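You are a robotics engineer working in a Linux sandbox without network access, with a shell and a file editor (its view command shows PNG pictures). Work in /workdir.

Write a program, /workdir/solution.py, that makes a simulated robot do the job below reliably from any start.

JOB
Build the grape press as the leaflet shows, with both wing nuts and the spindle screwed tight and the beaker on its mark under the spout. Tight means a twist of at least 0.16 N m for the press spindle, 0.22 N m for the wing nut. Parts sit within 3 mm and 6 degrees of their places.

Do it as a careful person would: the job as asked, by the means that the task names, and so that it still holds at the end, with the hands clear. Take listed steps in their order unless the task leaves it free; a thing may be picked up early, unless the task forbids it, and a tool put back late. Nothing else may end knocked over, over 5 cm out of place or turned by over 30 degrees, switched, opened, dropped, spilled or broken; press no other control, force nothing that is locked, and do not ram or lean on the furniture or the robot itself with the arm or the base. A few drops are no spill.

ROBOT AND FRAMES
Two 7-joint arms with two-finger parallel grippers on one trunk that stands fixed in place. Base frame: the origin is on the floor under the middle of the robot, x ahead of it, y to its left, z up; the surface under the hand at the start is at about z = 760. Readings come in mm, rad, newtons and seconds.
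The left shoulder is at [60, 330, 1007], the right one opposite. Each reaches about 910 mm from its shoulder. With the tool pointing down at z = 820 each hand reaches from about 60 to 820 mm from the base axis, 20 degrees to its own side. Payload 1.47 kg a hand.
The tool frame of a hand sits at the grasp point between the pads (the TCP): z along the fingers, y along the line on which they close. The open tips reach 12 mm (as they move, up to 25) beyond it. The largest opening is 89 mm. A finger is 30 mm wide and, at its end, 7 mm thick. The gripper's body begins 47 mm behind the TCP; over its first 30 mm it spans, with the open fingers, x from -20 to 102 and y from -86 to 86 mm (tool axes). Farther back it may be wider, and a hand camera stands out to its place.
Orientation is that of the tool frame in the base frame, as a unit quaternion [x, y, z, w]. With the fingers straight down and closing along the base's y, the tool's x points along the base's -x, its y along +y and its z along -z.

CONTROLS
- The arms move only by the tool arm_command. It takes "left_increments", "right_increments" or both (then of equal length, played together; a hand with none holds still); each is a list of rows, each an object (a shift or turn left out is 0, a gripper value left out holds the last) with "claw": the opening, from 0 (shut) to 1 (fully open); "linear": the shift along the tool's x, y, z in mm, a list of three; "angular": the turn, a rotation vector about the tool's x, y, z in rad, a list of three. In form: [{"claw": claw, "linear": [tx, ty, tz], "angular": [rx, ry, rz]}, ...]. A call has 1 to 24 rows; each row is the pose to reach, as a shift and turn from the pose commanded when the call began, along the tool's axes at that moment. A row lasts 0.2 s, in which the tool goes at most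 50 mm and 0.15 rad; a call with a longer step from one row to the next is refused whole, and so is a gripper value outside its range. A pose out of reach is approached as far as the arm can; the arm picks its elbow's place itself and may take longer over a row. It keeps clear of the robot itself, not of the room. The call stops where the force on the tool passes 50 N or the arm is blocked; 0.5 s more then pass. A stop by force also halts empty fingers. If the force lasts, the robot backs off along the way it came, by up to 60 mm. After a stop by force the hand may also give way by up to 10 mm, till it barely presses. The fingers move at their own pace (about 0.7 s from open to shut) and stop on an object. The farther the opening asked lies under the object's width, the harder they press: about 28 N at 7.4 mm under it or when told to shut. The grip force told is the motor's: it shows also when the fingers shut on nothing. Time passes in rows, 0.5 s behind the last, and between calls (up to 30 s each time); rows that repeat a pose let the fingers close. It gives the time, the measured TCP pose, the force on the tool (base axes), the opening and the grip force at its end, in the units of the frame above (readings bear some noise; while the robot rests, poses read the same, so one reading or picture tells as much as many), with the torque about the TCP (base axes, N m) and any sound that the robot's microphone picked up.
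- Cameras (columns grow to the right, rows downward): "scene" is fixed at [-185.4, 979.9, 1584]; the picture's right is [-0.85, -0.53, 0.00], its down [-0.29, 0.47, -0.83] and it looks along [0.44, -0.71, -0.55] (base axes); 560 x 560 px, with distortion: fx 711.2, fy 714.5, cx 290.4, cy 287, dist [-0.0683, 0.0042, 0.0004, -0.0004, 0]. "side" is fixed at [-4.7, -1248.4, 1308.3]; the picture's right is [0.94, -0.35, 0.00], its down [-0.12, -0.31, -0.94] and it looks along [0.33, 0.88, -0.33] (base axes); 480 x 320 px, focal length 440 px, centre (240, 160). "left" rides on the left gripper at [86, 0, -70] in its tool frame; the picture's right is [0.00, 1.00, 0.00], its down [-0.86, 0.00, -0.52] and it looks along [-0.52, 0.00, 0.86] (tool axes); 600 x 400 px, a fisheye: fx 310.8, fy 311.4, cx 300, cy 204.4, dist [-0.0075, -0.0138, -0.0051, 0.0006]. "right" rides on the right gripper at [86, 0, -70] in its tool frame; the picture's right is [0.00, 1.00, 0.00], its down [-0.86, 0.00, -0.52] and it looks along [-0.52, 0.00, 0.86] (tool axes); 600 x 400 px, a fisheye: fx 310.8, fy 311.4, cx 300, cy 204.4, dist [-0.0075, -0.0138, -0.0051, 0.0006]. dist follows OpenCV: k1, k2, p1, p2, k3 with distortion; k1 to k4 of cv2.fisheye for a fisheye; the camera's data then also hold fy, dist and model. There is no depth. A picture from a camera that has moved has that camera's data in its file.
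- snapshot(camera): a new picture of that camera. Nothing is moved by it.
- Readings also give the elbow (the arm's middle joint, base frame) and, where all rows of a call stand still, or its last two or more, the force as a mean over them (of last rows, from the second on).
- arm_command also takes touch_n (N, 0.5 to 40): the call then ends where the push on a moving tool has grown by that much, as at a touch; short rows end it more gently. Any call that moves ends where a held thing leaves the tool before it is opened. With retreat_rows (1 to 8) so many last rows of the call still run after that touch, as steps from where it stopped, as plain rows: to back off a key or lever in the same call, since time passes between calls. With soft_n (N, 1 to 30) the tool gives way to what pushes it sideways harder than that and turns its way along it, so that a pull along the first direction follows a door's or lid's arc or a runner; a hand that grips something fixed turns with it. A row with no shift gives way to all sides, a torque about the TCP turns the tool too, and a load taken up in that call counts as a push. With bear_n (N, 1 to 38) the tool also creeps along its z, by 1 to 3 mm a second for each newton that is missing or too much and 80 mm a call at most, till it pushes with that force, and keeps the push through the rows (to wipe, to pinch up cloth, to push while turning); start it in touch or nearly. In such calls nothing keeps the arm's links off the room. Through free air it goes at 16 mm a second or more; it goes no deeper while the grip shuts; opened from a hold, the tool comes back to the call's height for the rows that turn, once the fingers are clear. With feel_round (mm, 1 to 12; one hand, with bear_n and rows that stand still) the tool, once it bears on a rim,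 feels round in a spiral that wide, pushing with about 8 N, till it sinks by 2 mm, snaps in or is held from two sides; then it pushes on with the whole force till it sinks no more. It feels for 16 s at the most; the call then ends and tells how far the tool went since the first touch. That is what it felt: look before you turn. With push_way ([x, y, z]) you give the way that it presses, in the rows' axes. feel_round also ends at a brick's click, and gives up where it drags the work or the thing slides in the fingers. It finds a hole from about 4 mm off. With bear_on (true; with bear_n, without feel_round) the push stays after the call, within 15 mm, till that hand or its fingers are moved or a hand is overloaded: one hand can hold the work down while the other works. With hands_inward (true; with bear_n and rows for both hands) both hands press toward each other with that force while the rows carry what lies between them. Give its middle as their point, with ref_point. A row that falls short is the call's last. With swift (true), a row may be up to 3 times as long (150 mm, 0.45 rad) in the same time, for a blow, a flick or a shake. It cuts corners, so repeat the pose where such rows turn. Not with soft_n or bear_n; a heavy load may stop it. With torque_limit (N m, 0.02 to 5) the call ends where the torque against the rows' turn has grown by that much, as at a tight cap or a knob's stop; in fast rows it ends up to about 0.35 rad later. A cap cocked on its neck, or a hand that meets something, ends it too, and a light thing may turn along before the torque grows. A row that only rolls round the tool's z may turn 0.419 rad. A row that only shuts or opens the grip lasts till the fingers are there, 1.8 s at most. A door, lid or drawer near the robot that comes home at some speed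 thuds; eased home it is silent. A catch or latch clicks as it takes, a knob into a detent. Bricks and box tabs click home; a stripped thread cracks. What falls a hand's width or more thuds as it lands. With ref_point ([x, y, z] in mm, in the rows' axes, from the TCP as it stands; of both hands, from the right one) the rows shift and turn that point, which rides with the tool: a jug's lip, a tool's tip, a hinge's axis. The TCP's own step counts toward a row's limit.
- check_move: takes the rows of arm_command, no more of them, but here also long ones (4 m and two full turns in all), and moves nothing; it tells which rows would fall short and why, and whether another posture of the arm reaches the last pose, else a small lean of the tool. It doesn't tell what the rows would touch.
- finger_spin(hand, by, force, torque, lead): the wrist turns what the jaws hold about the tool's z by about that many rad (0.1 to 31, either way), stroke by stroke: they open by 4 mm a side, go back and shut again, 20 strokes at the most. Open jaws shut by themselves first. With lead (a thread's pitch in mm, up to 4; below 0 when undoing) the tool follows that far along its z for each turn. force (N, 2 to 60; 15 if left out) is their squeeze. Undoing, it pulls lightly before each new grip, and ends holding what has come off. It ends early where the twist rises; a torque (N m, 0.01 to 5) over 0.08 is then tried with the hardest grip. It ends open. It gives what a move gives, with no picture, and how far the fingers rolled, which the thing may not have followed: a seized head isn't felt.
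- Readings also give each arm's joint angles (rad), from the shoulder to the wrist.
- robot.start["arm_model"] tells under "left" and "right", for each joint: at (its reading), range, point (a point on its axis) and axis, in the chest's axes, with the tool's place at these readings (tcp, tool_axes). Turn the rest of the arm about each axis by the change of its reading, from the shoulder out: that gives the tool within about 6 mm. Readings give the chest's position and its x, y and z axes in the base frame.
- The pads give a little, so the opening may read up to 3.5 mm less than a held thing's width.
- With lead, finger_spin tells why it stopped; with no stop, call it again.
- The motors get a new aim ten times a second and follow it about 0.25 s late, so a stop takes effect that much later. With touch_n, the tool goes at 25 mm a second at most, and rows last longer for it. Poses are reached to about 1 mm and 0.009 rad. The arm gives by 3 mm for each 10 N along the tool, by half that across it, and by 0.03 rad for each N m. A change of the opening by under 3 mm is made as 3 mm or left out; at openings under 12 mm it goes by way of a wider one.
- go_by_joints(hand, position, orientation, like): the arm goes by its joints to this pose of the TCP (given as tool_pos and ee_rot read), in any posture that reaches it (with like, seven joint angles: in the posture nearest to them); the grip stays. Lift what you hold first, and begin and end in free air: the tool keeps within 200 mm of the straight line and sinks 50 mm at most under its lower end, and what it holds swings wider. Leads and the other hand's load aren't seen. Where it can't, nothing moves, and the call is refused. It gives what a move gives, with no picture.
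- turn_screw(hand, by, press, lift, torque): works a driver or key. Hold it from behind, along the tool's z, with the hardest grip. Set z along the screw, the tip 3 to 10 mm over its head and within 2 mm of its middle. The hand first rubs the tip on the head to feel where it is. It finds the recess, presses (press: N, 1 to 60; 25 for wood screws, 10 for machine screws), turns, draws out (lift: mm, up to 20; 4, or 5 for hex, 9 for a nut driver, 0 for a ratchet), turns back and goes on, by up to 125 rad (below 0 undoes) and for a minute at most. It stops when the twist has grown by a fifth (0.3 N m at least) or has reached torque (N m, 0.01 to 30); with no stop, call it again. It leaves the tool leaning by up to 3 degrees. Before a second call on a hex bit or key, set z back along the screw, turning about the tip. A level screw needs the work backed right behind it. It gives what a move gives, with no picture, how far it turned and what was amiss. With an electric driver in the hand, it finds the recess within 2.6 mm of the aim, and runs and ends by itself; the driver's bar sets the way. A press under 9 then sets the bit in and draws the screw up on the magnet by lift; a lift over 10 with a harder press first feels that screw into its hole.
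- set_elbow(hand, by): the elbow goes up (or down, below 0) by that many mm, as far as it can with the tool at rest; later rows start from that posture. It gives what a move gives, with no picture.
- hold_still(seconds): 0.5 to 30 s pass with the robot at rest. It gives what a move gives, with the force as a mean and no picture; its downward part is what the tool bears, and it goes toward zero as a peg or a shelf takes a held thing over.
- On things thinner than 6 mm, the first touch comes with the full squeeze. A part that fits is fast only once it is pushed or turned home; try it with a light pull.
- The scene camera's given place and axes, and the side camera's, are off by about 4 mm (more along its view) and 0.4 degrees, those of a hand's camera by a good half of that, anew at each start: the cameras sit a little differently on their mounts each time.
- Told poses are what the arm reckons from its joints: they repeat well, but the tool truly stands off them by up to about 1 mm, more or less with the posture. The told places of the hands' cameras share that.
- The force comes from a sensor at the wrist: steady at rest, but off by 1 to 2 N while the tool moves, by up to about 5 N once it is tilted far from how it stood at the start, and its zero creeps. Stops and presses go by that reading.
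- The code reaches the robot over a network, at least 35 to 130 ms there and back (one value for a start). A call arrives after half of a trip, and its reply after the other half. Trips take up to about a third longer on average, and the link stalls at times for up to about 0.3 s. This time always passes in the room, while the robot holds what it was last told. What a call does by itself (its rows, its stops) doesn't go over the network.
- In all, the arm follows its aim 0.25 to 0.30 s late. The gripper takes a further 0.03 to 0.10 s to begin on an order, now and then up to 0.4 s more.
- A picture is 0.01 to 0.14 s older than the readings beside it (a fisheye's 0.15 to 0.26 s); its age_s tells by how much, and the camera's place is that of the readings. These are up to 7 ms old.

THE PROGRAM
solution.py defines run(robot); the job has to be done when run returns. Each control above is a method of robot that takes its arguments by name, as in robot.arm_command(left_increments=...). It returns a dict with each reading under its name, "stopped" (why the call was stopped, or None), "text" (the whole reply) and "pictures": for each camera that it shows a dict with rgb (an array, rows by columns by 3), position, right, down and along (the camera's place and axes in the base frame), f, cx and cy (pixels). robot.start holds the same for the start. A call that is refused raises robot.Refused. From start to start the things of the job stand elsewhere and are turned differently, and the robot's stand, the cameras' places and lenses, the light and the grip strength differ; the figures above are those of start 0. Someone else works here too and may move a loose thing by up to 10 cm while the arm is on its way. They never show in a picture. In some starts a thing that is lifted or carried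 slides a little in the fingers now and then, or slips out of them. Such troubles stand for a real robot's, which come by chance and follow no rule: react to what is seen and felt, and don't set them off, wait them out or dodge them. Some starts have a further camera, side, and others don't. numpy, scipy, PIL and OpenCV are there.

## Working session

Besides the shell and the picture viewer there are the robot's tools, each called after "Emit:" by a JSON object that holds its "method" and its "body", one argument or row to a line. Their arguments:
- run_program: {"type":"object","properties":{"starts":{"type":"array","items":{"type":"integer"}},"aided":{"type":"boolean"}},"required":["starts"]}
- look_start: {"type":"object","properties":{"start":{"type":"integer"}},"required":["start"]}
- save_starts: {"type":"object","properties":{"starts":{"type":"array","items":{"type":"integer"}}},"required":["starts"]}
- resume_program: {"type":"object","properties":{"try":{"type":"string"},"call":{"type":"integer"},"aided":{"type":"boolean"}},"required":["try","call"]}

Start 0 reads:
time: 0.0
left_tool_pos: [400.0, 400.6, 1086.0]
left_ee_rot: [0.0, 1.0, 0.0, 0.0]
left_force: [0.0, 0.0, 0.0]
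left_moment: [0.0, 0.0, 0.0]
left_finger_gap: 88.9
left_finger_force: 0.1
left_joint angles: [-0.616, -0.469, 0.312, 2.122, 0.141, 1.47, 2.793]
left_elbow: [-2.9, 266.0, 1291.0]
right_tool_pos: [462.5, 12.5, 1106.6]
right_ee_rot: [0.001, 1.0, 0.0, 0.002]
right_force: [0.0, 0.0, 0.0]
right_moment: [0.0, 0.0, 0.0]
right_finger_gap: 88.9
right_finger_force: 0.0
right_joint angles: [0.618, 0.194, 0.103, 1.403, -0.023, 1.543, -2.421]
right_elbow: [145.3, -263.1, 1284.0]
chest position: [-0.0, 0.1, 1006.9]
chest axes: [[1.0, -0.0002, 0.0], [0.0002, 1.0, 0.0], [0.0, 0.0, 1.0]]
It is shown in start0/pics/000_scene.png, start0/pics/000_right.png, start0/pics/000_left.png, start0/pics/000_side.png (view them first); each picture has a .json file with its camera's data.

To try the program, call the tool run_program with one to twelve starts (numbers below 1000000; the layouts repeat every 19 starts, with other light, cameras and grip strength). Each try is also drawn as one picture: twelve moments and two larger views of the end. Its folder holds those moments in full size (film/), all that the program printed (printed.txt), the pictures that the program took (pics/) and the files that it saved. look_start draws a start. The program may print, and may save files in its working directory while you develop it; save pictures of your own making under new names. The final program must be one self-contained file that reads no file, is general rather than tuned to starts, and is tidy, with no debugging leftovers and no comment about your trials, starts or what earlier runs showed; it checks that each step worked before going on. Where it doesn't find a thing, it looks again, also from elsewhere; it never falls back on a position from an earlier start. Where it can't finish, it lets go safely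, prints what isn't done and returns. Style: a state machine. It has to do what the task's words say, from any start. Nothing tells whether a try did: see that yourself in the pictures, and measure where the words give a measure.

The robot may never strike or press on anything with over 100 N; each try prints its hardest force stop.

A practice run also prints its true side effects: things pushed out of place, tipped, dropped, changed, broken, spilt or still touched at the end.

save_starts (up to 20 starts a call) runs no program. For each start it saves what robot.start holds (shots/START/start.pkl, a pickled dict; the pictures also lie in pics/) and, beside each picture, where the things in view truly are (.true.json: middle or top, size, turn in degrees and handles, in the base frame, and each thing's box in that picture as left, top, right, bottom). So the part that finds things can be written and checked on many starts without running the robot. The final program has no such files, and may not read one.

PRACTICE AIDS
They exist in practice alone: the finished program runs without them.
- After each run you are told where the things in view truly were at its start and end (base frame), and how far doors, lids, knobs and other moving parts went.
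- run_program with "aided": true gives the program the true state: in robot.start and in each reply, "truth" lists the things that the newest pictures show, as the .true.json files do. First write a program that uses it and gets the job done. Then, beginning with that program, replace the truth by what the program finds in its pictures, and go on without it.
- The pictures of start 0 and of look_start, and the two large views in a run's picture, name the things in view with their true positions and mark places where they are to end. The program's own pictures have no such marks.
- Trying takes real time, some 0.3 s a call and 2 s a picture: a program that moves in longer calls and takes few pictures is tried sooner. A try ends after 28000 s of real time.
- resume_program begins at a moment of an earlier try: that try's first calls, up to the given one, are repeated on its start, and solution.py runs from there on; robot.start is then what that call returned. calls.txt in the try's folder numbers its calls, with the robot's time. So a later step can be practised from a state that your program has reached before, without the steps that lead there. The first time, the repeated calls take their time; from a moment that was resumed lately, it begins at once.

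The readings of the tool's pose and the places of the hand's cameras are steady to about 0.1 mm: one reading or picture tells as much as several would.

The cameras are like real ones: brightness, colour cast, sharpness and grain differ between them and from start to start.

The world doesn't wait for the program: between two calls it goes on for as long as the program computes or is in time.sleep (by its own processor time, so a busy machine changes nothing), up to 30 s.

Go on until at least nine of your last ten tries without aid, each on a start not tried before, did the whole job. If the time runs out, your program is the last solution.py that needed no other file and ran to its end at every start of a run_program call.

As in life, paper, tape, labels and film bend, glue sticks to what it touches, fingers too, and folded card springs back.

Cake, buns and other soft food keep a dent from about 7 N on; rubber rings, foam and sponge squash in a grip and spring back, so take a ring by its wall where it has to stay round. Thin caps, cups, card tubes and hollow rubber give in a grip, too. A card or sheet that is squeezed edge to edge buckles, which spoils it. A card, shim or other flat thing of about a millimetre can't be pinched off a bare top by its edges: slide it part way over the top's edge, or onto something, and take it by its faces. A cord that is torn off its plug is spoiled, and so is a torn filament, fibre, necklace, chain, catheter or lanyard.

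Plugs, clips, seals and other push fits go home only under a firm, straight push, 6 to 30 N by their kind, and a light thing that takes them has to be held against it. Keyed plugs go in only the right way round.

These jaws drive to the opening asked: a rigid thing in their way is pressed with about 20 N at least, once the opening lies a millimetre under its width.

```bash
cd /workdir; ls -laR . | head -50; cat start0/pics/*.json; nproc; free -g; python3 -c "import cv2, scipy, numpy, sys; print(cv2.__version__, scipy.__version__, numpy.__version__, sys.version)"
```

```text
.:
total 16
drwxr-xr-x  4 agent agent 4096 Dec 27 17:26 .
drwxr-xr-x 22 root  root  4096 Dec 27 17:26 ..
drwxr-xr-x  2 agent agent 4096 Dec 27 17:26 pics
drwxr-xr-x  3 agent agent 4096 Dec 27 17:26 start0

./pics:
total 8
drwxr-xr-x 2 agent agent 4096 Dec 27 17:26 .
drwxr-xr-x 4 agent agent 4096 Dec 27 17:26 ..

./start0:
total 12
drwxr-xr-x 3 agent agent 4096 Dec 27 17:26 .
drwxr-xr-x 4 agent agent 4096 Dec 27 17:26 ..
drwxr-xr-x 2 agent agent 4096 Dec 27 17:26 pics

./start0/pics:
total 1436
drwxr-xr-x 2 agent agent   4096 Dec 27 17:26 .
drwxr-xr-x 3 agent agent   4096 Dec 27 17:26 ..
-rw-r--r-- 1 agent agent    272 Jan  1  1970 000_left.json
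-rw-r--r-- 1 agent agent 402632 Jan  1  1970 000_left.png
-rw-r--r-- 1 agent agent    271 Jan  1  1970 000_right.json
-rw-r--r-- 1 agent agent 339256 Jan  1  1970 000_right.png
-rw-r--r-- 1 agent agent    276 Jan  1  1970 000_scene.json
-rw-r--r-- 1 agent agent 429113 Jan  1  1970 000_scene.png
-rw-r--r-- 1 agent agent    196 Jan  1  1970 000_side.json
-rw-r--r-- 1 agent agent 269012 Jan  1  1970 000_side.png
{"position": [314.8, 399.7, 1156.2], "right": [-0.0004, 1.0, -0.0012], "down": [0.8554, 0.001, 0.5179], "along": [0.5179, -0.0008, -0.8554], "f": 310.8, "cx": 300.0, "cy": 204.4, "fy": 311.4, "dist": [-0.0075, -0.0138, -0.0051, 0.0006], "model": "fisheye", "age_s": 0.181}{"position": [375.5, 13.4, 1176.9], "right": [0.0007, 1.0, -0.0018], "down": [0.8538, 0.0003, 0.5207], "along": [0.5207, -0.0019, -0.8538], "f": 310.8, "cx": 300.0, "cy": 204.4, "fy": 311.4, "dist": [-0.0075, -0.0138, -0.0051, 0.0006], "model": "fisheye", "age_s": 0.203}{"position": [-185.4, 979.9, 1584.0], "right": [-0.851, -0.5252, 0.0], "down": [-0.2891, 0.4684, -0.8349], "along": [0.4385, -0.7105, -0.5504], "f": 711.2, "cx": 290.4, "cy": 287.0, "fy": 714.5, "dist": [-0.0683, 0.0042, 0.0004, -0.0004, 0], "model": "radial", "age_s": 0.119}{"position": [-4.7, -1248.4, 1308.3], "right": [0.936, -0.3519, 0.0], "down": [-0.1173, -0.3121, -0.9428], "along": [0.3318, 0.8825, -0.3334], "f": 439.6, "cx": 240.0, "cy": 160.0, "age_s": 0.059}2
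               total        used        free      shared  buff/cache   available
Mem:               3           0           3           0           0           3
Swap:              0           0           0
4.12.0 1.16.1 2.3.5 3.13.15 (main, Aug  5 2026, 12:25:43) [GCC 15.3.0]
```

View /workdir/start0/pics/000_scene.png

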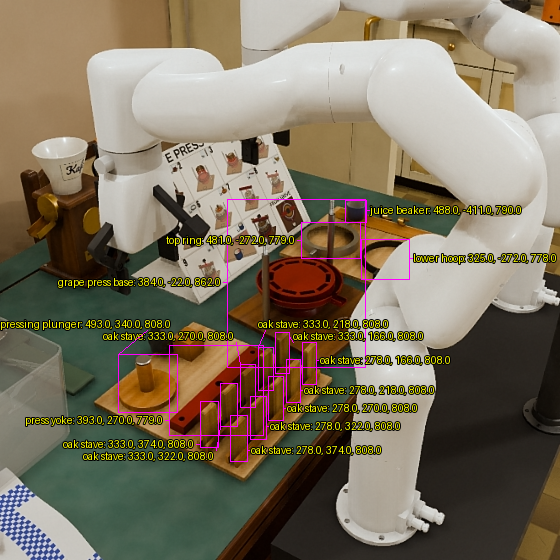

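View /workdir/start0/pics/000_right.png

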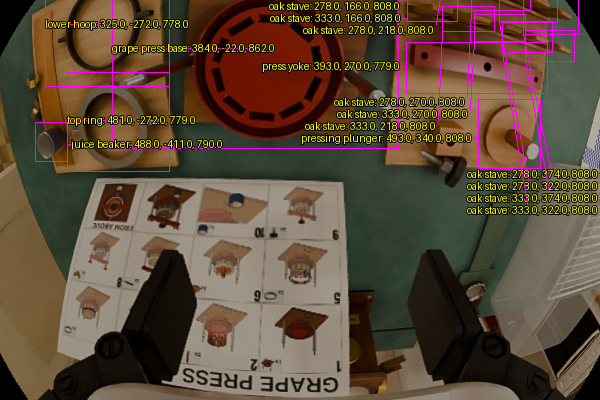

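View /workdir/start0/pics/000_left.png

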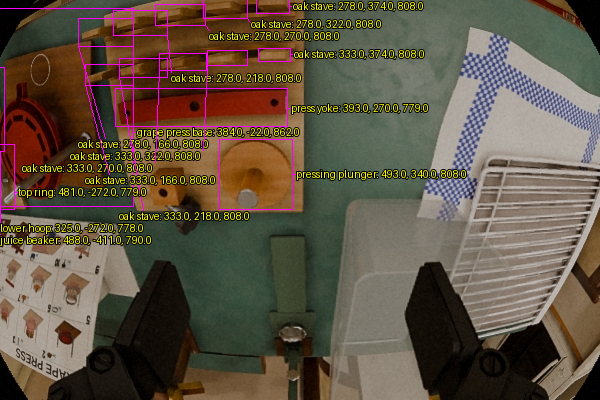

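View /workdir/start0/pics/000_side.png

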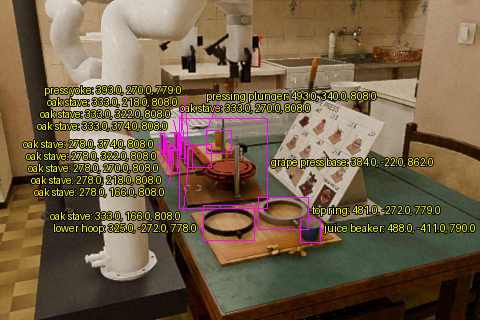

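Emit:
{"method": "save_starts", "body": {
  "starts": [0,1,2,3,4,5,6,7,8,9,10,11,12,13,14,15,16,17,18]
}}

```text
shots/0: start.pkl, pics/000_scene.true.json, pics/000_right.true.json, pics/000_left.true.json, pics/000_side.true.json
shots/1: start.pkl, pics/000_scene.true.json, pics/000_right.true.json, pics/000_left.true.json, pics/000_side.true.json
shots/2: start.pkl, pics/000_scene.true.json, pics/000_right.true.json, pics/000_left.true.json, pics/000_side.true.json
shots/3: start.pkl, pics/000_scene.true.json, pics/000_right.true.json, pics/000_left.true.json, pics/000_side.true.json
shots/4: start.pkl, pics/000_scene.true.json, pics/000_right.true.json, pics/000_left.true.json, pics/000_side.true.json
shots/5: start.pkl, pics/000_scene.true.json, pics/000_right.true.json, pics/000_left.true.json, pics/000_side.true.json
shots/6: start.pkl, pics/000_scene.true.json, pics/000_right.true.json, pics/000_left.true.json, pics/000_side.true.json
shots/7: start.pkl, pics/000_scene.true.json, pics/000_right.true.json, pics/000_left.true.json, pics/000_side.true.json
shots/8: start.pkl, pics/000_scene.true.json, pics/000_right.true.json, pics/000_left.true.json, pics/000_side.true.json
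shots/9: start.pkl, pics/000_scene.true.json, pics/000_right.true.json, pics/000_left.true.json, pics/000_side.true.json
shots/10: start.pkl, pics/000_scene.true.json, pics/000_right.true.json, pics/000_left.true.json, pics/000_side.true.json
shots/11: start.pkl, pics/000_scene.true.json, pics/000_right.true.json, pics/000_left.true.json, pics/000_side.true.json
shots/12: start.pkl, pics/000_scene.true.json, pics/000_right.true.json, pics/000_left.true.json, pics/000_side.true.json
shots/13: start.pkl, pics/000_scene.true.json, pics/000_right.true.json, pics/000_left.true.json, pics/000_side.true.json
shots/14: start.pkl, pics/000_scene.true.json, pics/000_right.true.json, pics/000_left.true.json, pics/000_side.true.json
shots/15: start.pkl, pics/000_scene.true.json, pics/000_right.true.json, pics/000_left.true.json, pics/000_side.true.json
shots/16: start.pkl, pics/000_scene.true.json, pics/000_right.true.json, pics/000_left.true.json, pics/000_side.true.json
shots/17: start.pkl, pics/000_scene.true.json, pics/000_right.true.json, pics/000_left.true.json, pics/000_side.true.json
shots/18: start.pkl, pics/000_scene.true.json, pics/000_right.true.json, pics/000_left.true.json, pics/000_side.true.json
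```

```bash
cd /workdir; ls -R shots | head -40; cat shots/0/pics/*right*.true.json
```

```text
shots:
0
1
10
11
12
13
14
15
16
17
18
2
3
4
5
6
7
8
9

shots/0:
pics
start.pkl

shots/0/pics:
000_left.json
000_left.png
000_left.true.json
000_right.json
000_right.png
000_right.true.json
000_scene.json
000_scene.png
000_scene.true.json
000_side.json
000_side.png
000_side.true.json

shots/1:
{"time_s": 0.0, "things": [{"name": "grape press base", "centre": [384.0, -22.0, 862.0], "size": [236.0, 240.0, 204.0], "yaw": -97.0, "tilt": 0, "foot_top_z": [760.0, 964.0], "box": [112, -50, 398, 148]}, {"name": "oak stave", "centre": [278.0, 374.0, 808.0], "size": [28.0, 9.0, 76.0], "yaw": -90.0, "tilt": 0, "foot_top_z": [770.0, 846.0], "box": [523, -10, 578, 34]}, {"name": "oak stave", "centre": [278.0, 322.0, 808.0], "size": [28.0, 9.0, 76.0], "yaw": -90.0, "tilt": 0, "foot_top_z": [770.0, 846.0], "box": [499, -20, 557, 22]}, {"name": "oak stave", "centre": [278.0, 270.0, 808.0], "size": [28.0, 9.0, 76.0], "yaw": -90.0, "tilt": 0, "foot_top_z": [770.0, 846.0], "box": [471, -29, 530, 10]}, {"name": "oak stave", "centre": [278.0, 218.0, 808.0], "size": [28.0, 9.0, 76.0], "yaw": -90.0, "tilt": 0, "foot_top_z": [770.0, 846.0], "box": [440, -38, 498, -3]}, {"name": "oak stave", "centre": [278.0, 166.0, 808.0], "size": [28.0, 9.0, 76.0], "yaw": -90.0, "tilt": 0, "foot_top_z": [770.0, 846.0], "box": [406, -46, 460, -15]}, {"name": "oak stave", "centre": [333.0, 374.0, 808.0], "size": [28.0, 9.0, 76.0], "yaw": -90.0, "tilt": 0, "foot_top_z": [770.0, 846.0], "box": [525, 30, 574, 61]}, {"name": "oak stave", "centre": [333.0, 322.0, 808.0], "size": [28.0, 9.0, 76.0], "yaw": -90.0, "tilt": 0, "foot_top_z": [770.0, 846.0], "box": [502, 21, 552, 52]}, {"name": "oak stave", "centre": [333.0, 270.0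, 808.0], "size": [28.0, 9.0, 76.0], "yaw": -90.0, "tilt": 0, "foot_top_z": [770.0, 846.0], "box": [474, 14, 525, 41]}, {"name": "oak stave", "centre": [333.0, 218.0, 808.0], "size": [28.0, 9.0, 76.0], "yaw": -90.0, "tilt": 0, "foot_top_z": [770.0, 846.0], "box": [442, 6, 494, 31]}, {"name": "oak stave", "centre": [333.0, 166.0, 808.0], "size": [28.0, 9.0, 76.0], "yaw": -90.0, "tilt": 0, "foot_top_z": [770.0, 846.0], "box": [407, -1, 457, 21]}, {"name": "pressing plunger", "centre": [493.0, 340.0, 808.0], "size": [98.0, 98.0, 76.0], "yaw": -90.0, "tilt": 0, "foot_top_z": [770.0, 846.0], "box": [478, 99, 540, 168]}, {"name": "press yoke", "centre": [393.0, 270.0, 779.0], "size": [228.0, 30.0, 18.0], "yaw": -90.0, "tilt": 0, "foot_top_z": [770.0, 788.0], "box": [406, 42, 547, 93]}, {"name": "lower hoop", "centre": [325.0, -272.0, 778.0], "size": [176.0, 134.0, 16.0], "yaw": -90.0, "tilt": 0, "foot_top_z": [770.0, 786.0], "box": [45, -38, 169, 86]}, {"name": "top ring", "centre": [481.0, -272.0, 779.0], "size": [176.0, 134.0, 19.0], "yaw": -90.0, "tilt": 0, "foot_top_z": [770.0, 789.0], "box": [67, 72, 169, 171]}, {"name": "juice beaker", "centre": [488.0, -411.0, 790.0], "size": [48.0, 48.0, 36.0], "yaw": -90.0, "tilt": 0, "foot_top_z": [772.0, 808.0], "box": [35, 122, 67, 161]}]}
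```

```bash
cd /workdir; cat > tool_list.py <<'E'
import json,glob,pickle
for s in range(19):
    d={}
    for f in glob.glob(f'shots/{s}/pics/*.true.json'):
        for t in json.load(open(f))['things']:
            d[(t['name'],tuple(t['centre']))]=t
    st=pickle.load(open(f'shots/{s}/start.pkl','rb'))
    print('---',s, st['left_tool_pos'], st['right_tool_pos'], st['chest position'] if 'chest position' in st else None)
    sv=[k[1][:2] for k in d if k[0]=='oak stave']
    print('  staves',len(sv),sorted(sv), set(t['yaw'] for k,t in d.items() if k[0]=='oak stave'))
    for k,t in sorted(d.items()):
        if k[0]!='oak stave': print('  ',t['name'],t['centre'],t['size'],t['yaw'],t['foot_top_z'], {a:b for a,b in t.items() if a not in('name','centre','size','yaw','tilt','foot_top_z','box')})
print(st.keys())
for k,v in st.items():
    if k!='pictures': print(k,v)
print({k:{a:(b if a!='rgb' else b.shape) for a,b in v.items()} for k,v in st['pictures'].items()})
E
python3 tool_list.py
```

```text
--- 0 [400.0, 400.6, 1086.0] [462.5, 12.5, 1106.6] [-0.0, 0.1, 1006.9]
  staves 10 [(278.0, 166.0), (278.0, 218.0), (278.0, 270.0), (278.0, 322.0), (278.0, 374.0), (333.0, 166.0), (333.0, 218.0), (333.0, 270.0), (333.0, 322.0), (333.0, 374.0)] {-90.0}
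   grape press base [384.0, -22.0, 862.0] [236.0, 240.0, 204.0] -97.0 [760.0, 964.0] {}
   juice beaker [488.0, -411.0, 790.0] [48.0, 48.0, 36.0] -90.0 [772.0, 808.0] {}
   lower hoop [325.0, -272.0, 778.0] [176.0, 134.0, 16.0] -90.0 [770.0, 786.0] {}
   press yoke [393.0, 270.0, 779.0] [228.0, 30.0, 18.0] -90.0 [770.0, 788.0] {}
   pressing plunger [493.0, 340.0, 808.0] [98.0, 98.0, 76.0] -90.0 [770.0, 846.0] {}
   top ring [481.0, -272.0, 779.0] [176.0, 134.0, 19.0] -90.0 [770.0, 789.0] {}
--- 1 [426.2, 181.2, 1050.7] [431.7, -167.6, 1049.7] [0.0, 0.1, 1007.2]
  staves 10 [(330.0, 260.0), (331.0, 208.0), (332.0, 156.0), (333.0, 104.0), (334.0, 52.0), (385.0, 261.0), (386.0, 209.0), (387.0, 157.0), (388.0, 105.0), (389.0, 53.0)] {-89.0}
   grape press base [466.0, -128.0, 862.0] [236.0, 240.0, 204.0] -87.0 [760.0, 964.0] {}
   juice beaker [516.0, -524.0, 790.0] [48.0, 48.0, 36.0] 158.0 [772.0, 808.0] {}
   lower hoop [375.0, -372.0, 778.0] [176.0, 134.0, 16.0] -90.0 [770.0, 786.0] {}
   press yoke [447.0, 158.0, 779.0] [228.0, 30.0, 18.0] -89.0 [770.0, 788.0] {}
   pressing plunger [567.0, 266.0, 808.0] [98.0, 98.0, 76.0] 101.0 [770.0, 846.0] {}
   top ring [531.0, -372.0, 779.0] [176.0, 134.0, 19.0] -90.0 [770.0, 789.0] {}
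--- 2 [327.9, 214.7, 1129.4] [389.3, -47.2, 1080.0] [0.3, 0.1, 1007.0]
  staves 10 [(278.0, 116.0), (278.0, 168.0), (278.0, 220.0), (278.0, 272.0), (278.0, 324.0), (333.0, 116.0), (333.0, 168.0), (333.0, 220.0), (333.0, 272.0), (333.0, 324.0)] {-90.0}
   grape press base [416.0, -73.0, 862.0] [236.0, 240.0, 204.0] -94.0 [760.0, 964.0] {}
   juice beaker [481.0, -504.0, 786.0] [48.0, 48.0, 36.0] -122.0 [755.0, 817.0] {}
   lower hoop [288.0, -306.0, 778.0] [176.0, 134.0, 16.0] 162.0 [770.0, 786.0] {}
   press yoke [393.0, 220.0, 779.0] [228.0, 30.0, 18.0] -90.0 [770.0, 788.0] {}
   pressing plunger [489.0, 304.0, 808.0] [98.0, 98.0, 76.0] 8.0 [770.0, 846.0] {}
   top ring [481.0, -322.0, 779.0] [176.0, 134.0, 19.0] -90.0 [770.0, 789.0] {}
--- 3 [412.4, 210.1, 1086.5] [367.4, -136.5, 1108.4] [-0.0, 0.0, 1007.1]
  staves 10 [(278.0, 68.0), (280.0, 120.0), (282.0, 172.0), (284.0, 224.0), (286.0, 276.0), (333.0, 66.0), (335.0, 118.0), (337.0, 169.0), (339.0, 221.0), (341.0, 273.0)] {-92.0}
   grape press base [400.0, -132.0, 862.0] [236.0, 240.0, 204.0] -91.0 [760.0, 964.0] {}
   juice beaker [477.0, -559.0, 785.0] [48.0, 48.0, 36.0] 13.0 [756.0, 815.0] {}
   lower hoop [287.0, -363.0, 778.0] [176.0, 134.0, 16.0] 10.0 [770.0, 786.0] {}
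   press yoke [397.0, 167.0, 779.0] [228.0, 30.0, 18.0] -92.0 [770.0, 788.0] {}
   pressing plunger [497.0, 248.0, 808.0] [98.0, 98.0, 76.0] 169.0 [770.0, 846.0] {}
   top ring [481.0, -377.0, 779.0] [176.0, 134.0, 19.0] -91.0 [770.0, 789.0] {}
--- 4 [412.0, 210.3, 1025.1] [445.8, -202.9, 1069.2] [-0.1, 0.1, 1007.0]
  staves 10 [(325.0, 219.0), (326.0, 63.0), (326.0, 115.0), (326.0, 167.0), (327.0, 11.0), (380.0, 219.0), (381.0, 63.0), (381.0, 115.0), (381.0, 167.0), (382.0, 11.0)] {-90.0}
   grape press base [473.0, -171.0, 862.0] [236.0, 240.0, 204.0] -90.0 [760.0, 964.0] {}
   juice beaker [539.0, -608.0, 784.0] [48.0, 48.0, 36.0] -173.0 [758.0, 811.0] {}
   lower hoop [323.0, -421.0, 778.0] [176.0, 134.0, 16.0] -92.0 [770.0, 786.0] {}
   press yoke [441.0, 116.0, 779.0] [228.0, 30.0, 18.0] -90.0 [770.0, 788.0] {}
   pressing plunger [548.0, 149.0, 808.0] [98.0, 98.0, 76.0] -25.0 [770.0, 846.0] {}
   top ring [535.0, -394.0, 779.0] [176.0, 134.0, 19.0] -166.0 [770.0, 789.0] {}
--- 5 [391.2, 248.3, 1103.8] [382.1, -83.5, 1070.5] [0.1, -0.0, 1006.9]
  staves 10 [(372.0, 81.0), (374.0, 133.0), (377.0, 185.0), (380.0, 237.0), (382.0, 289.0), (427.0, 78.0), (429.0, 130.0), (432.0, 182.0), (435.0, 234.0), (437.0, 286.0)] {-93.0}
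   grape press base [489.0, -132.0, 862.0] [236.0, 240.0, 204.0] -92.0 [760.0, 964.0] {}
   juice beaker [551.0, -563.0, 785.0] [48.0, 48.0, 36.0] -28.0 [755.0, 815.0] {}
   lower hoop [426.0, -381.0, 778.0] [176.0, 134.0, 16.0] -89.0 [770.0, 786.0] {}
   press yoke [492.0, 179.0, 779.0] [228.0, 30.0, 18.0] -93.0 [770.0, 788.0] {}
   pressing plunger [593.0, 257.0, 808.0] [98.0, 98.0, 76.0] 98.0 [770.0, 846.0] {}
   top ring [582.0, -378.0, 779.0] [176.0, 134.0, 19.0] -89.0 [770.0, 789.0] {}
--- 6 [380.8, 263.5, 1078.4] [483.8, -87.1, 1119.1] [0.3, 0.0, 1006.9]
  staves 10 [(378.0, 116.0), (378.0, 168.0), (378.0, 220.0), (378.0, 272.0), (378.0, 324.0), (433.0, 116.0), (433.0, 168.0), (433.0, 220.0), (433.0, 272.0), (433.0, 324.0)] {-90.0}
   grape press base [485.0, -52.0, 862.0] [236.0, 240.0, 204.0] -91.0 [760.0, 964.0] {}
   juice beaker [588.0, -461.0, 790.0] [48.0, 48.0, 36.0] -90.0 [772.0, 808.0] {}
   lower hoop [425.0, -322.0, 778.0] [176.0, 134.0, 16.0] -90.0 [770.0, 786.0] {}
   press yoke [493.0, 220.0, 779.0] [228.0, 30.0, 18.0] -90.0 [770.0, 788.0] {}
   pressing plunger [622.0, 332.0, 808.0] [98.0, 98.0, 76.0] 174.0 [770.0, 846.0] {}
   top ring [581.0, -322.0, 779.0] [176.0, 134.0, 19.0] -90.0 [770.0, 789.0] {}
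--- 7 [462.1, 438.3, 1024.2] [458.5, -62.9, 1024.1] [-0.0, -0.1, 1007.0]
  staves 10 [(328.0, 166.0), (328.0, 218.0), (328.0, 270.0), (328.0, 322.0), (328.0, 374.0), (383.0, 166.0), (383.0, 218.0), (383.0, 270.0), (383.0, 322.0), (383.0, 374.0)] {-90.0}
   grape press base [450.0, -28.0, 862.0] [236.0, 240.0, 204.0] -87.0 [760.0, 964.0] {}
   juice beaker [537.0, -428.0, 790.0] [48.0, 48.0, 36.0] 22.0 [772.0, 808.0] {}
   lower hoop [375.0, -272.0, 778.0] [176.0, 134.0, 16.0] -90.0 [770.0, 786.0] {}
   press yoke [443.0, 270.0, 779.0] [228.0, 30.0, 18.0] -90.0 [770.0, 788.0] {}
   pressing plunger [543.0, 340.0, 808.0] [98.0, 98.0, 76.0] -90.0 [770.0, 846.0] {}
   top ring [531.0, -272.0, 779.0] [176.0, 134.0, 19.0] -90.0 [770.0, 789.0] {}
--- 8 [357.4, 159.6, 1123.9] [427.3, -177.1, 1023.7] [-0.0, -0.1, 1007.0]
  staves 10 [(378.0, 16.0), (378.0, 68.0), (378.0, 120.0), (378.0, 172.0), (378.0, 224.0), (433.0, 16.0), (433.0, 68.0), (433.0, 120.0), (433.0, 172.0), (433.0, 224.0)] {-90.0}
   grape press base [513.0, -178.0, 862.0] [236.0, 240.0, 204.0] -94.0 [760.0, 964.0] {}
   juice beaker [588.0, -561.0, 790.0] [48.0, 48.0, 36.0] -90.0 [772.0, 808.0] {}
   lower hoop [425.0, -422.0, 778.0] [176.0, 134.0, 16.0] -90.0 [770.0, 786.0] {}
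   press yoke [493.0, 120.0, 779.0] [228.0, 30.0, 18.0] -90.0 [770.0, 788.0] {}
   pressing plunger [593.0, 190.0, 808.0] [98.0, 98.0, 76.0] -90.0 [770.0, 846.0] {}
   top ring [581.0, -422.0, 779.0] [176.0, 134.0, 19.0] -90.0 [770.0, 789.0] {}
--- 9 [345.5, 307.8, 1107.5] [390.1, -26.5, 1048.5] [0.1, 0.0, 1007.1]
  staves 10 [(273.0, 118.0), (273.0, 170.0), (273.0, 222.0), (273.0, 274.0), (273.0, 326.0), (328.0, 118.0), (328.0, 170.0), (328.0, 222.0), (328.0, 274.0), (328.0, 326.0)] {-90.0}
   grape press base [423.0, -70.0, 862.0] [236.0, 240.0, 204.0] -90.0 [760.0, 964.0] {}
   juice beaker [476.0, -493.0, 790.0] [48.0, 48.0, 36.0] -177.0 [772.0, 808.0] {}
   lower hoop [276.0, -329.0, 778.0] [176.0, 134.0, 16.0] 70.0 [770.0, 786.0] {}
   press yoke [388.0, 222.0, 779.0] [228.0, 30.0, 18.0] -90.0 [770.0, 788.0] {}
   pressing plunger [513.0, 277.0, 808.0] [98.0, 98.0, 76.0] 102.0 [770.0, 846.0] {}
   top ring [486.0, -337.0, 779.0] [176.0, 134.0, 19.0] -89.0 [770.0, 789.0] {}
--- 10 [413.9, 206.9, 1037.3] [420.5, -193.6, 1040.3] [0.0, -0.0, 1007.0]
  staves 10 [(327.0, 171.0), (327.0, 223.0), (328.0, 15.0), (328.0, 67.0), (328.0, 119.0), (382.0, 171.0), (382.0, 223.0), (383.0, 15.0), (383.0, 67.0), (383.0, 119.0)] {-90.0}
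   grape press base [446.0, -164.0, 862.0] [236.0, 240.0, 204.0] -89.0 [760.0, 964.0] {}
   juice beaker [476.0, -549.0, 790.0] [48.0, 48.0, 36.0] -3.0 [772.0, 808.0] {}
   lower hoop [374.0, -425.0, 778.0] [176.0, 134.0, 16.0] -89.0 [770.0, 786.0] {}
   press yoke [443.0, 119.0, 779.0] [228.0, 30.0, 18.0] -90.0 [770.0, 788.0] {}
   pressing plunger [557.0, 172.0, 808.0] [98.0, 98.0, 76.0] 147.0 [770.0, 846.0] {}
   top ring [530.0, -421.0, 779.0] [176.0, 134.0, 19.0] -89.0 [770.0, 789.0] {}
--- 11 [410.5, 215.4, 1074.6] [382.3, -84.6, 1097.9] [0.1, 0.2, 1006.9]
  staves 10 [(378.0, 66.0), (378.0, 118.0), (378.0, 170.0), (378.0, 222.0), (378.0, 274.0), (433.0, 66.0), (433.0, 118.0), (433.0, 170.0), (433.0, 222.0), (433.0, 274.0)] {-90.0}
   grape press base [523.0, -120.0, 862.0] [236.0, 240.0, 204.0] -90.0 [760.0, 964.0] {}
   juice beaker [614.0, -565.0, 783.0] [48.0, 48.0, 36.0] -69.0 [757.0, 809.0] {}
   lower hoop [386.0, -361.0, 778.0] [176.0, 134.0, 16.0] -12.0 [770.0, 786.0] {}
   press yoke [473.0, 126.0, 779.0] [228.0, 30.0, 18.0] -94.0 [770.0, 788.0] {}
   pressing plunger [593.0, 240.0, 808.0] [98.0, 98.0, 76.0] -90.0 [770.0, 846.0] {}
   top ring [579.0, -395.0, 779.0] [176.0, 134.0, 19.0] -93.0 [770.0, 789.0] {}
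--- 12 [364.1, 144.1, 1127.7] [495.1, -297.6, 1022.3] [0.0, -0.2, 1007.0]
  staves 10 [(378.0, -34.0), (378.0, 18.0), (378.0, 70.0), (378.0, 122.0), (378.0, 174.0), (433.0, -34.0), (433.0, 18.0), (433.0, 70.0), (433.0, 122.0), (433.0, 174.0)] {-90.0}
   grape press base [480.0, -205.0, 862.0] [236.0, 240.0, 204.0] -92.0 [760.0, 964.0] {}
   juice beaker [533.0, -659.0, 784.0] [48.0, 48.0, 36.0] -6.0 [758.0, 810.0] {}
   lower hoop [425.0, -472.0, 778.0] [176.0, 134.0, 16.0] -90.0 [770.0, 786.0] {}
   press yoke [493.0, 70.0, 779.0] [228.0, 30.0, 18.0] -90.0 [770.0, 788.0] {}
   pressing plunger [593.0, 112.0, 808.0] [98.0, 98.0, 76.0] -15.0 [770.0, 846.0] {}
   top ring [581.0, -472.0, 779.0] [176.0, 134.0, 19.0] -90.0 [770.0, 789.0] {}
--- 13 [453.6, 299.4, 1025.6] [384.7, -71.3, 1059.0] [-0.1, 0.1, 1007.1]
  staves 10 [(278.0, 66.0), (278.0, 118.0), (278.0, 170.0), (278.0, 222.0), (278.0, 274.0), (333.0, 66.0), (333.0, 118.0), (333.0, 170.0), (333.0, 222.0), (333.0, 274.0)] {-90.0}
   grape press base [423.0, -120.0, 862.0] [236.0, 240.0, 204.0] -90.0 [760.0, 964.0] {}
   juice beaker [488.0, -511.0, 790.0] [48.0, 48.0, 36.0] -90.0 [772.0, 808.0] {}
   lower hoop [325.0, -372.0, 778.0] [176.0, 134.0, 16.0] -90.0 [770.0, 786.0] {}
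   press yoke [393.0, 170.0, 779.0] [228.0, 30.0, 18.0] -90.0 [770.0, 788.0] {}
   pressing plunger [493.0, 240.0, 808.0] [98.0, 98.0, 76.0] -90.0 [770.0, 846.0] {}
   top ring [481.0, -372.0, 779.0] [176.0, 134.0, 19.0] -90.0 [770.0, 789.0] {}
--- 14 [408.2, 281.2, 1127.9] [458.6, -55.9, 1028.2] [0.0, 0.1, 1007.0]
  staves 10 [(278.0, 116.0), (278.0, 168.0), (278.0, 220.0), (278.0, 272.0), (278.0, 324.0), (333.0, 116.0), (333.0, 168.0), (333.0, 220.0), (333.0, 272.0), (333.0, 324.0)] {-90.0}
   grape press base [416.0, -80.0, 862.0] [236.0, 240.0, 204.0] -87.0 [760.0, 964.0] {}
   juice beaker [430.0, -510.0, 784.0] [48.0, 48.0, 36.0] -171.0 [758.0, 810.0] {}
   lower hoop [325.0, -322.0, 778.0] [176.0, 134.0, 16.0] -90.0 [770.0, 786.0] {}
   press yoke [393.0, 220.0, 779.0] [228.0, 30.0, 18.0] -90.0 [770.0, 788.0] {}
   pressing plunger [491.0, 323.0, 808.0] [98.0, 98.0, 76.0] -143.0 [770.0, 846.0] {}
   top ring [481.0, -322.0, 779.0] [176.0, 134.0, 19.0] -90.0 [770.0, 789.0] {}
--- 15 [402.1, 229.4, 1059.5] [374.1, -115.3, 1087.4] [0.2, -0.0, 1007.1]
  staves 10 [(378.0, 66.0), (378.0, 118.0), (378.0, 170.0), (378.0, 222.0), (378.0, 274.0), (433.0, 66.0), (433.0, 118.0), (433.0, 170.0), (433.0, 222.0), (433.0, 274.0)] {-90.0}
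   grape press base [523.0, -123.0, 862.0] [236.0, 240.0, 204.0] -82.0 [760.0, 964.0] {}
   juice beaker [539.0, -563.0, 783.0] [48.0, 48.0, 36.0] 99.0 [758.0, 808.0] {}
   lower hoop [425.0, -372.0, 778.0] [176.0, 134.0, 16.0] -90.0 [770.0, 786.0] {}
   press yoke [493.0, 170.0, 779.0] [228.0, 30.0, 18.0] -90.0 [770.0, 788.0] {}
   pressing plunger [597.0, 271.0, 808.0] [98.0, 98.0, 76.0] -94.0 [770.0, 846.0] {}
   top ring [581.0, -372.0, 779.0] [176.0, 134.0, 19.0] -90.0 [770.0, 789.0] {}
--- 16 [427.8, 477.7, 1076.5] [462.7, 15.9, 1057.6] [0.0, 0.2, 1006.9]
  staves 10 [(274.0, 366.0), (276.0, 314.0), (278.0, 262.0), (280.0, 210.0), (282.0, 158.0), (329.0, 368.0), (331.0, 316.0), (333.0, 264.0), (335.0, 212.0), (337.0, 160.0)] {-88.0}
   grape press base [418.0, -24.0, 862.0] [236.0, 240.0, 204.0] -87.0 [760.0, 964.0] {}
   juice beaker [497.0, -469.0, 778.0] [48.0, 48.0, 36.0] -42.0 [760.0, 796.0] {}
   lower hoop [325.0, -272.0, 778.0] [176.0, 134.0, 16.0] -90.0 [770.0, 786.0] {}
   press yoke [393.0, 267.0, 779.0] [228.0, 30.0, 18.0] -88.0 [770.0, 788.0] {}
   pressing plunger [495.0, 370.0, 808.0] [98.0, 98.0, 76.0] 89.0 [770.0, 846.0] {}
   top ring [481.0, -272.0, 779.0] [176.0, 134.0, 19.0] -90.0 [770.0, 789.0] {}
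--- 17 [344.3, 185.8, 1104.9] [380.5, -92.8, 1088.6] [-0.0, -0.0, 1006.9]
  staves 10 [(428.0, 66.0), (428.0, 118.0), (428.0, 170.0), (428.0, 222.0), (428.0, 274.0), (483.0, 66.0), (483.0, 118.0), (483.0, 170.0), (483.0, 222.0), (483.0, 274.0)] {-90.0}
   grape press base [562.0, -112.0, 862.0] [236.0, 240.0, 204.0] -90.0 [760.0, 964.0] {}
   juice beaker [621.0, -525.0, 790.0] [48.0, 48.0, 36.0] 58.0 [772.0, 808.0] {}
   lower hoop [459.0, -352.0, 778.0] [176.0, 134.0, 16.0] 75.0 [770.0, 786.0] {}
   press yoke [543.0, 170.0, 779.0] [228.0, 30.0, 18.0] -90.0 [770.0, 788.0] {}
   pressing plunger [643.0, 240.0, 808.0] [98.0, 98.0, 76.0] -90.0 [770.0, 846.0] {}
   top ring [631.0, -372.0, 779.0] [176.0, 134.0, 19.0] -90.0 [770.0, 789.0] {}
--- 18 [362.0, 149.2, 1081.9] [391.9, -245.7, 1085.0] [0.0, -0.0, 1007.1]
  staves 10 [(324.0, -35.0), (324.0, 17.0), (324.0, 69.0), (325.0, 121.0), (325.0, 173.0), (379.0, -35.0), (379.0, 17.0), (379.0, 69.0), (380.0, 121.0), (380.0, 173.0)] {-90.0}
   grape press base [460.0, -238.0, 862.0] [236.0, 240.0, 204.0] -91.0 [760.0, 964.0] {}
   juice beaker [497.0, -663.0, 783.0] [48.0, 48.0, 36.0] -14.0 [757.0, 809.0] {}
   lower hoop [375.0, -472.0, 778.0] [176.0, 134.0, 16.0] -90.0 [770.0, 786.0] {}
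   press yoke [439.0, 68.0, 779.0] [228.0, 30.0, 18.0] -90.0 [770.0, 788.0] {}
   pressing plunger [540.0, 138.0, 808.0] [98.0, 98.0, 76.0] -90.0 [770.0, 846.0] {}
   top ring [531.0, -472.0, 779.0] [176.0, 134.0, 19.0] -90.0 [770.0, 789.0] {}
dict_keys(['stopped', 'text', 'time', 'left_tool_pos', 'left_ee_rot', 'left_force', 'left_moment', 'left_finger_gap', 'left_finger_force', 'left_joint angles', 'left_elbow', 'right_tool_pos', 'right_ee_rot', 'right_force', 'right_moment', 'right_finger_gap', 'right_finger_force', 'right_joint angles', 'right_elbow', 'chest position', 'chest axes', 'pictures', 'arm_model'])
stopped None
text time: 0.0
left_tool_pos: [362.0, 149.2, 1081.9]
left_ee_rot: [0.0, 1.0, 0.0, 0.0]
left_force: [0.0, 0.0, 0.0]
left_moment: [0.0, 0.0, 0.0]
left_finger_gap: 88.8
left_finger_force: 0.1
left_joint angles: [1.075, -0.476, -0.41, 2.121, -0.185, 1.464, -2.416]
left_elbow: [35.1, 419.9, 1289.0]
right_tool_pos: [391.9, -245.7, 1085.0]
right_ee_rot: [0.0, 1.0, 0.002, 0.001]
right_force: [0.0, 0.0, 0.0]
right_moment: [0.0, 0.0, 0.0]
right_finger_gap: 88.8
right_finger_force: 0.0
right_joint angles: [1.323, -0.707, -0.733, 2.115, -0.449, 1.587, -2.426]
right_elbow: [55.0, -493.9, 1255.1]
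chest position: [0.0, -0.0, 1007.1]
chest axes: [[1.0, -0.0002, 0.0], [0.0002, 1.0, 0.0], [0.0, 0.0, 1.0]]
time 0.0
left_tool_pos [362.0, 149.2, 1081.9]
left_ee_rot [0.0, 1.0, 0.0, 0.0]
left_force [0.0, 0.0, 0.0]
left_moment [0.0, 0.0, 0.0]
left_finger_gap 88.8
left_finger_force 0.1
left_joint angles [1.075, -0.476, -0.41, 2.121, -0.185, 1.464, -2.416]
left_elbow [35.1, 419.9, 1289.0]
right_tool_pos [391.9, -245.7, 1085.0]
right_ee_rot [0.0, 1.0, 0.002, 0.001]
right_force [0.0, 0.0, 0.0]
right_moment [0.0, 0.0, 0.0]
right_finger_gap 88.8
right_finger_force 0.0
right_joint angles [1.323, -0.707, -0.733, 2.115, -0.449, 1.587, -2.426]
right_elbow [55.0, -493.9, 1255.1]
chest position [0.0, -0.0, 1007.1]
chest axes [[1.0, -0.0002, 0.0], [0.0002, 1.0, 0.0], [0.0, 0.0, 1.0]]
arm_model {'left': {'at': [1.07442, -0.47595, -0.41015, 2.1211, -0.18483, 1.46398, -2.41641], 'range': [[-3.05433, 3.05433], [-2.02458, 2.05949], [-3.05433, 3.05433], [-0.05236, 3.15905], [-3.05433, 3.05433], [-1.65806, 3.10669], [-3.05433, 3.05433]], 'point': [[60.0, 330.0, 0.0], [60.0, 330.0, 0.0], [-3.9, 448.1, 260.4], [34.8, 420.4, 282.5], [305.2, 199.7, 321.7], [305.2, 199.7, 321.7], [362.0, 149.3, 224.7]], 'axis': [[0.0, 0.0, -1.0], [0.8793, 0.4763, 0.0], [0.2183, -0.4029, -0.8888], [0.6375, 0.7485, -0.1827], [-0.7439, 0.6597, 0.1066], [0.6635, 0.7482, 0.0], [0.0, 0.0, 1.0]], 'slides': [False, False, False, False, False, False, False], 'tcp': [362.0, 149.3, 74.9], 'tool_axes': [[-1.0, 0.0003, 0.0], [0.0003, 1.0, 0.0], [0.0, 0.0, -1.0]]}, 'right': {'at': [1.32331, -0.70721, -0.73217, 2.11534, -0.44803, 1.5865, -2.42671], 'range': [[-3.05433, 3.05433], [-2.02458, 2.05949], [-3.05433, 3.05433], [-0.05236, 3.15905], [-3.05433, 3.05433], [-1.65806, 3.10669], [-3.05433, 3.05433]], 'point': [[60.0, -330.0,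 0.0], [60.0, -330.0, 0.0], [13.4, -514.6, 222.7], [54.7, -494.4, 248.1], [334.4, -296.3, 324.5], [334.4, -296.3, 324.5], [392.0, -246.2, 227.8]], 'axis': [[0.0, 0.0, 1.0], [-0.9695, 0.2449, 0.0], [-0.1591, -0.6299, 0.7602], [-0.5966, 0.6749, 0.4343], [0.7553, 0.6551, 0.0194], [-0.6553, 0.7554, 0.0013], [0.0019, 0.0033, -1.0]], 'slides': [False, False, False, False, False, False, False], 'tcp': [392.3, -245.7, 78.0], 'tool_axes': [[-1.0, 0.0004, -0.0019], [0.0004, 1.0, 0.0033], [0.0019, 0.0033, -1.0]]}}
{'scene': {'position': array([  16.6,  186.7, 1713.2]), 'right': array([-0.717 , -0.6971,  0.    ]), 'down': array([-0.5953,  0.6124, -0.5202]), 'along': array([ 0.3626, -0.373 , -0.8541]), 'f': 631.6, 'cx': 290.4, 'cy': 287.0, 'fy': 634.5, 'dist': array([-0.0683,  0.0042,  0.0004, -0.0004,  0.    ]), 'model': 'radial', 'age_s': 0.056, 'rgb': (560, 560, 3)}, 'right': {'position': array([ 306.4, -245. , 1155.5]), 'right': array([0.001 , 1.    , 0.0032]), 'down': array([ 0.8555, -0.0025,  0.5177]), 'along': array([ 0.5177,  0.0023, -0.8555]), 'f': 310.8, 'cx': 300.0, 'cy': 204.4, 'fy': 311.4, 'dist': array([-0.0075, -0.0138, -0.0051,  0.0006]), 'model': 'fisheye', 'age_s': 0.223, 'rgb': (400, 600, 3)}, 'left': {'position': array([ 276. ,  148.4, 1152.3]), 'right': array([ 8.e-04,  1.e+00, -3.e-04]), 'down': array([ 8.566e-01, -5.000e-04,  5.161e-01]), 'along': array([ 5.161e-01, -6.000e-04, -8.566e-01]), 'f': 310.8, 'cx': 300.0, 'cy': 204.4, 'fy': 311.4, 'dist': array([-0.0075, -0.0138, -0.0051,  0.0006]), 'model': 'fisheye', 'age_s': 0.234, 'rgb': (400, 600, 3)}, 'side': {'position': array([ 108.4,  636.3, 1133. ]), 'right': array([-0.9326, -0.3609,  0.    ]), 'down': array([-0.1004,  0.2595, -0.9605]), 'along': array([ 0.3467, -0.8958, -0.2783]), 'f': 430.7, 'cx': 240.0,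 'cy': 160.0, 'age_s': 0.053, 'rgb': (320, 480, 3)}}
```

```bash
cd /workdir; python3 -c "
import cv2,numpy as np
for cam in ['scene','right','left']:
    ims=[cv2.imread(f'shots/{s}/pics/000_{cam}.png') for s in range(19)]
    for k in range(0,19,9):
        g=ims[k:k+9]
        while len(g)<9: g.append(np.zeros_like(g[0]))
        m=np.vstack([np.hstack(g[i:i+3]) for i in (0,3,6)])
        cv2.imwrite(f'pics/m_{cam}_{k}.png',m)
"
```

```text
(no output)
```

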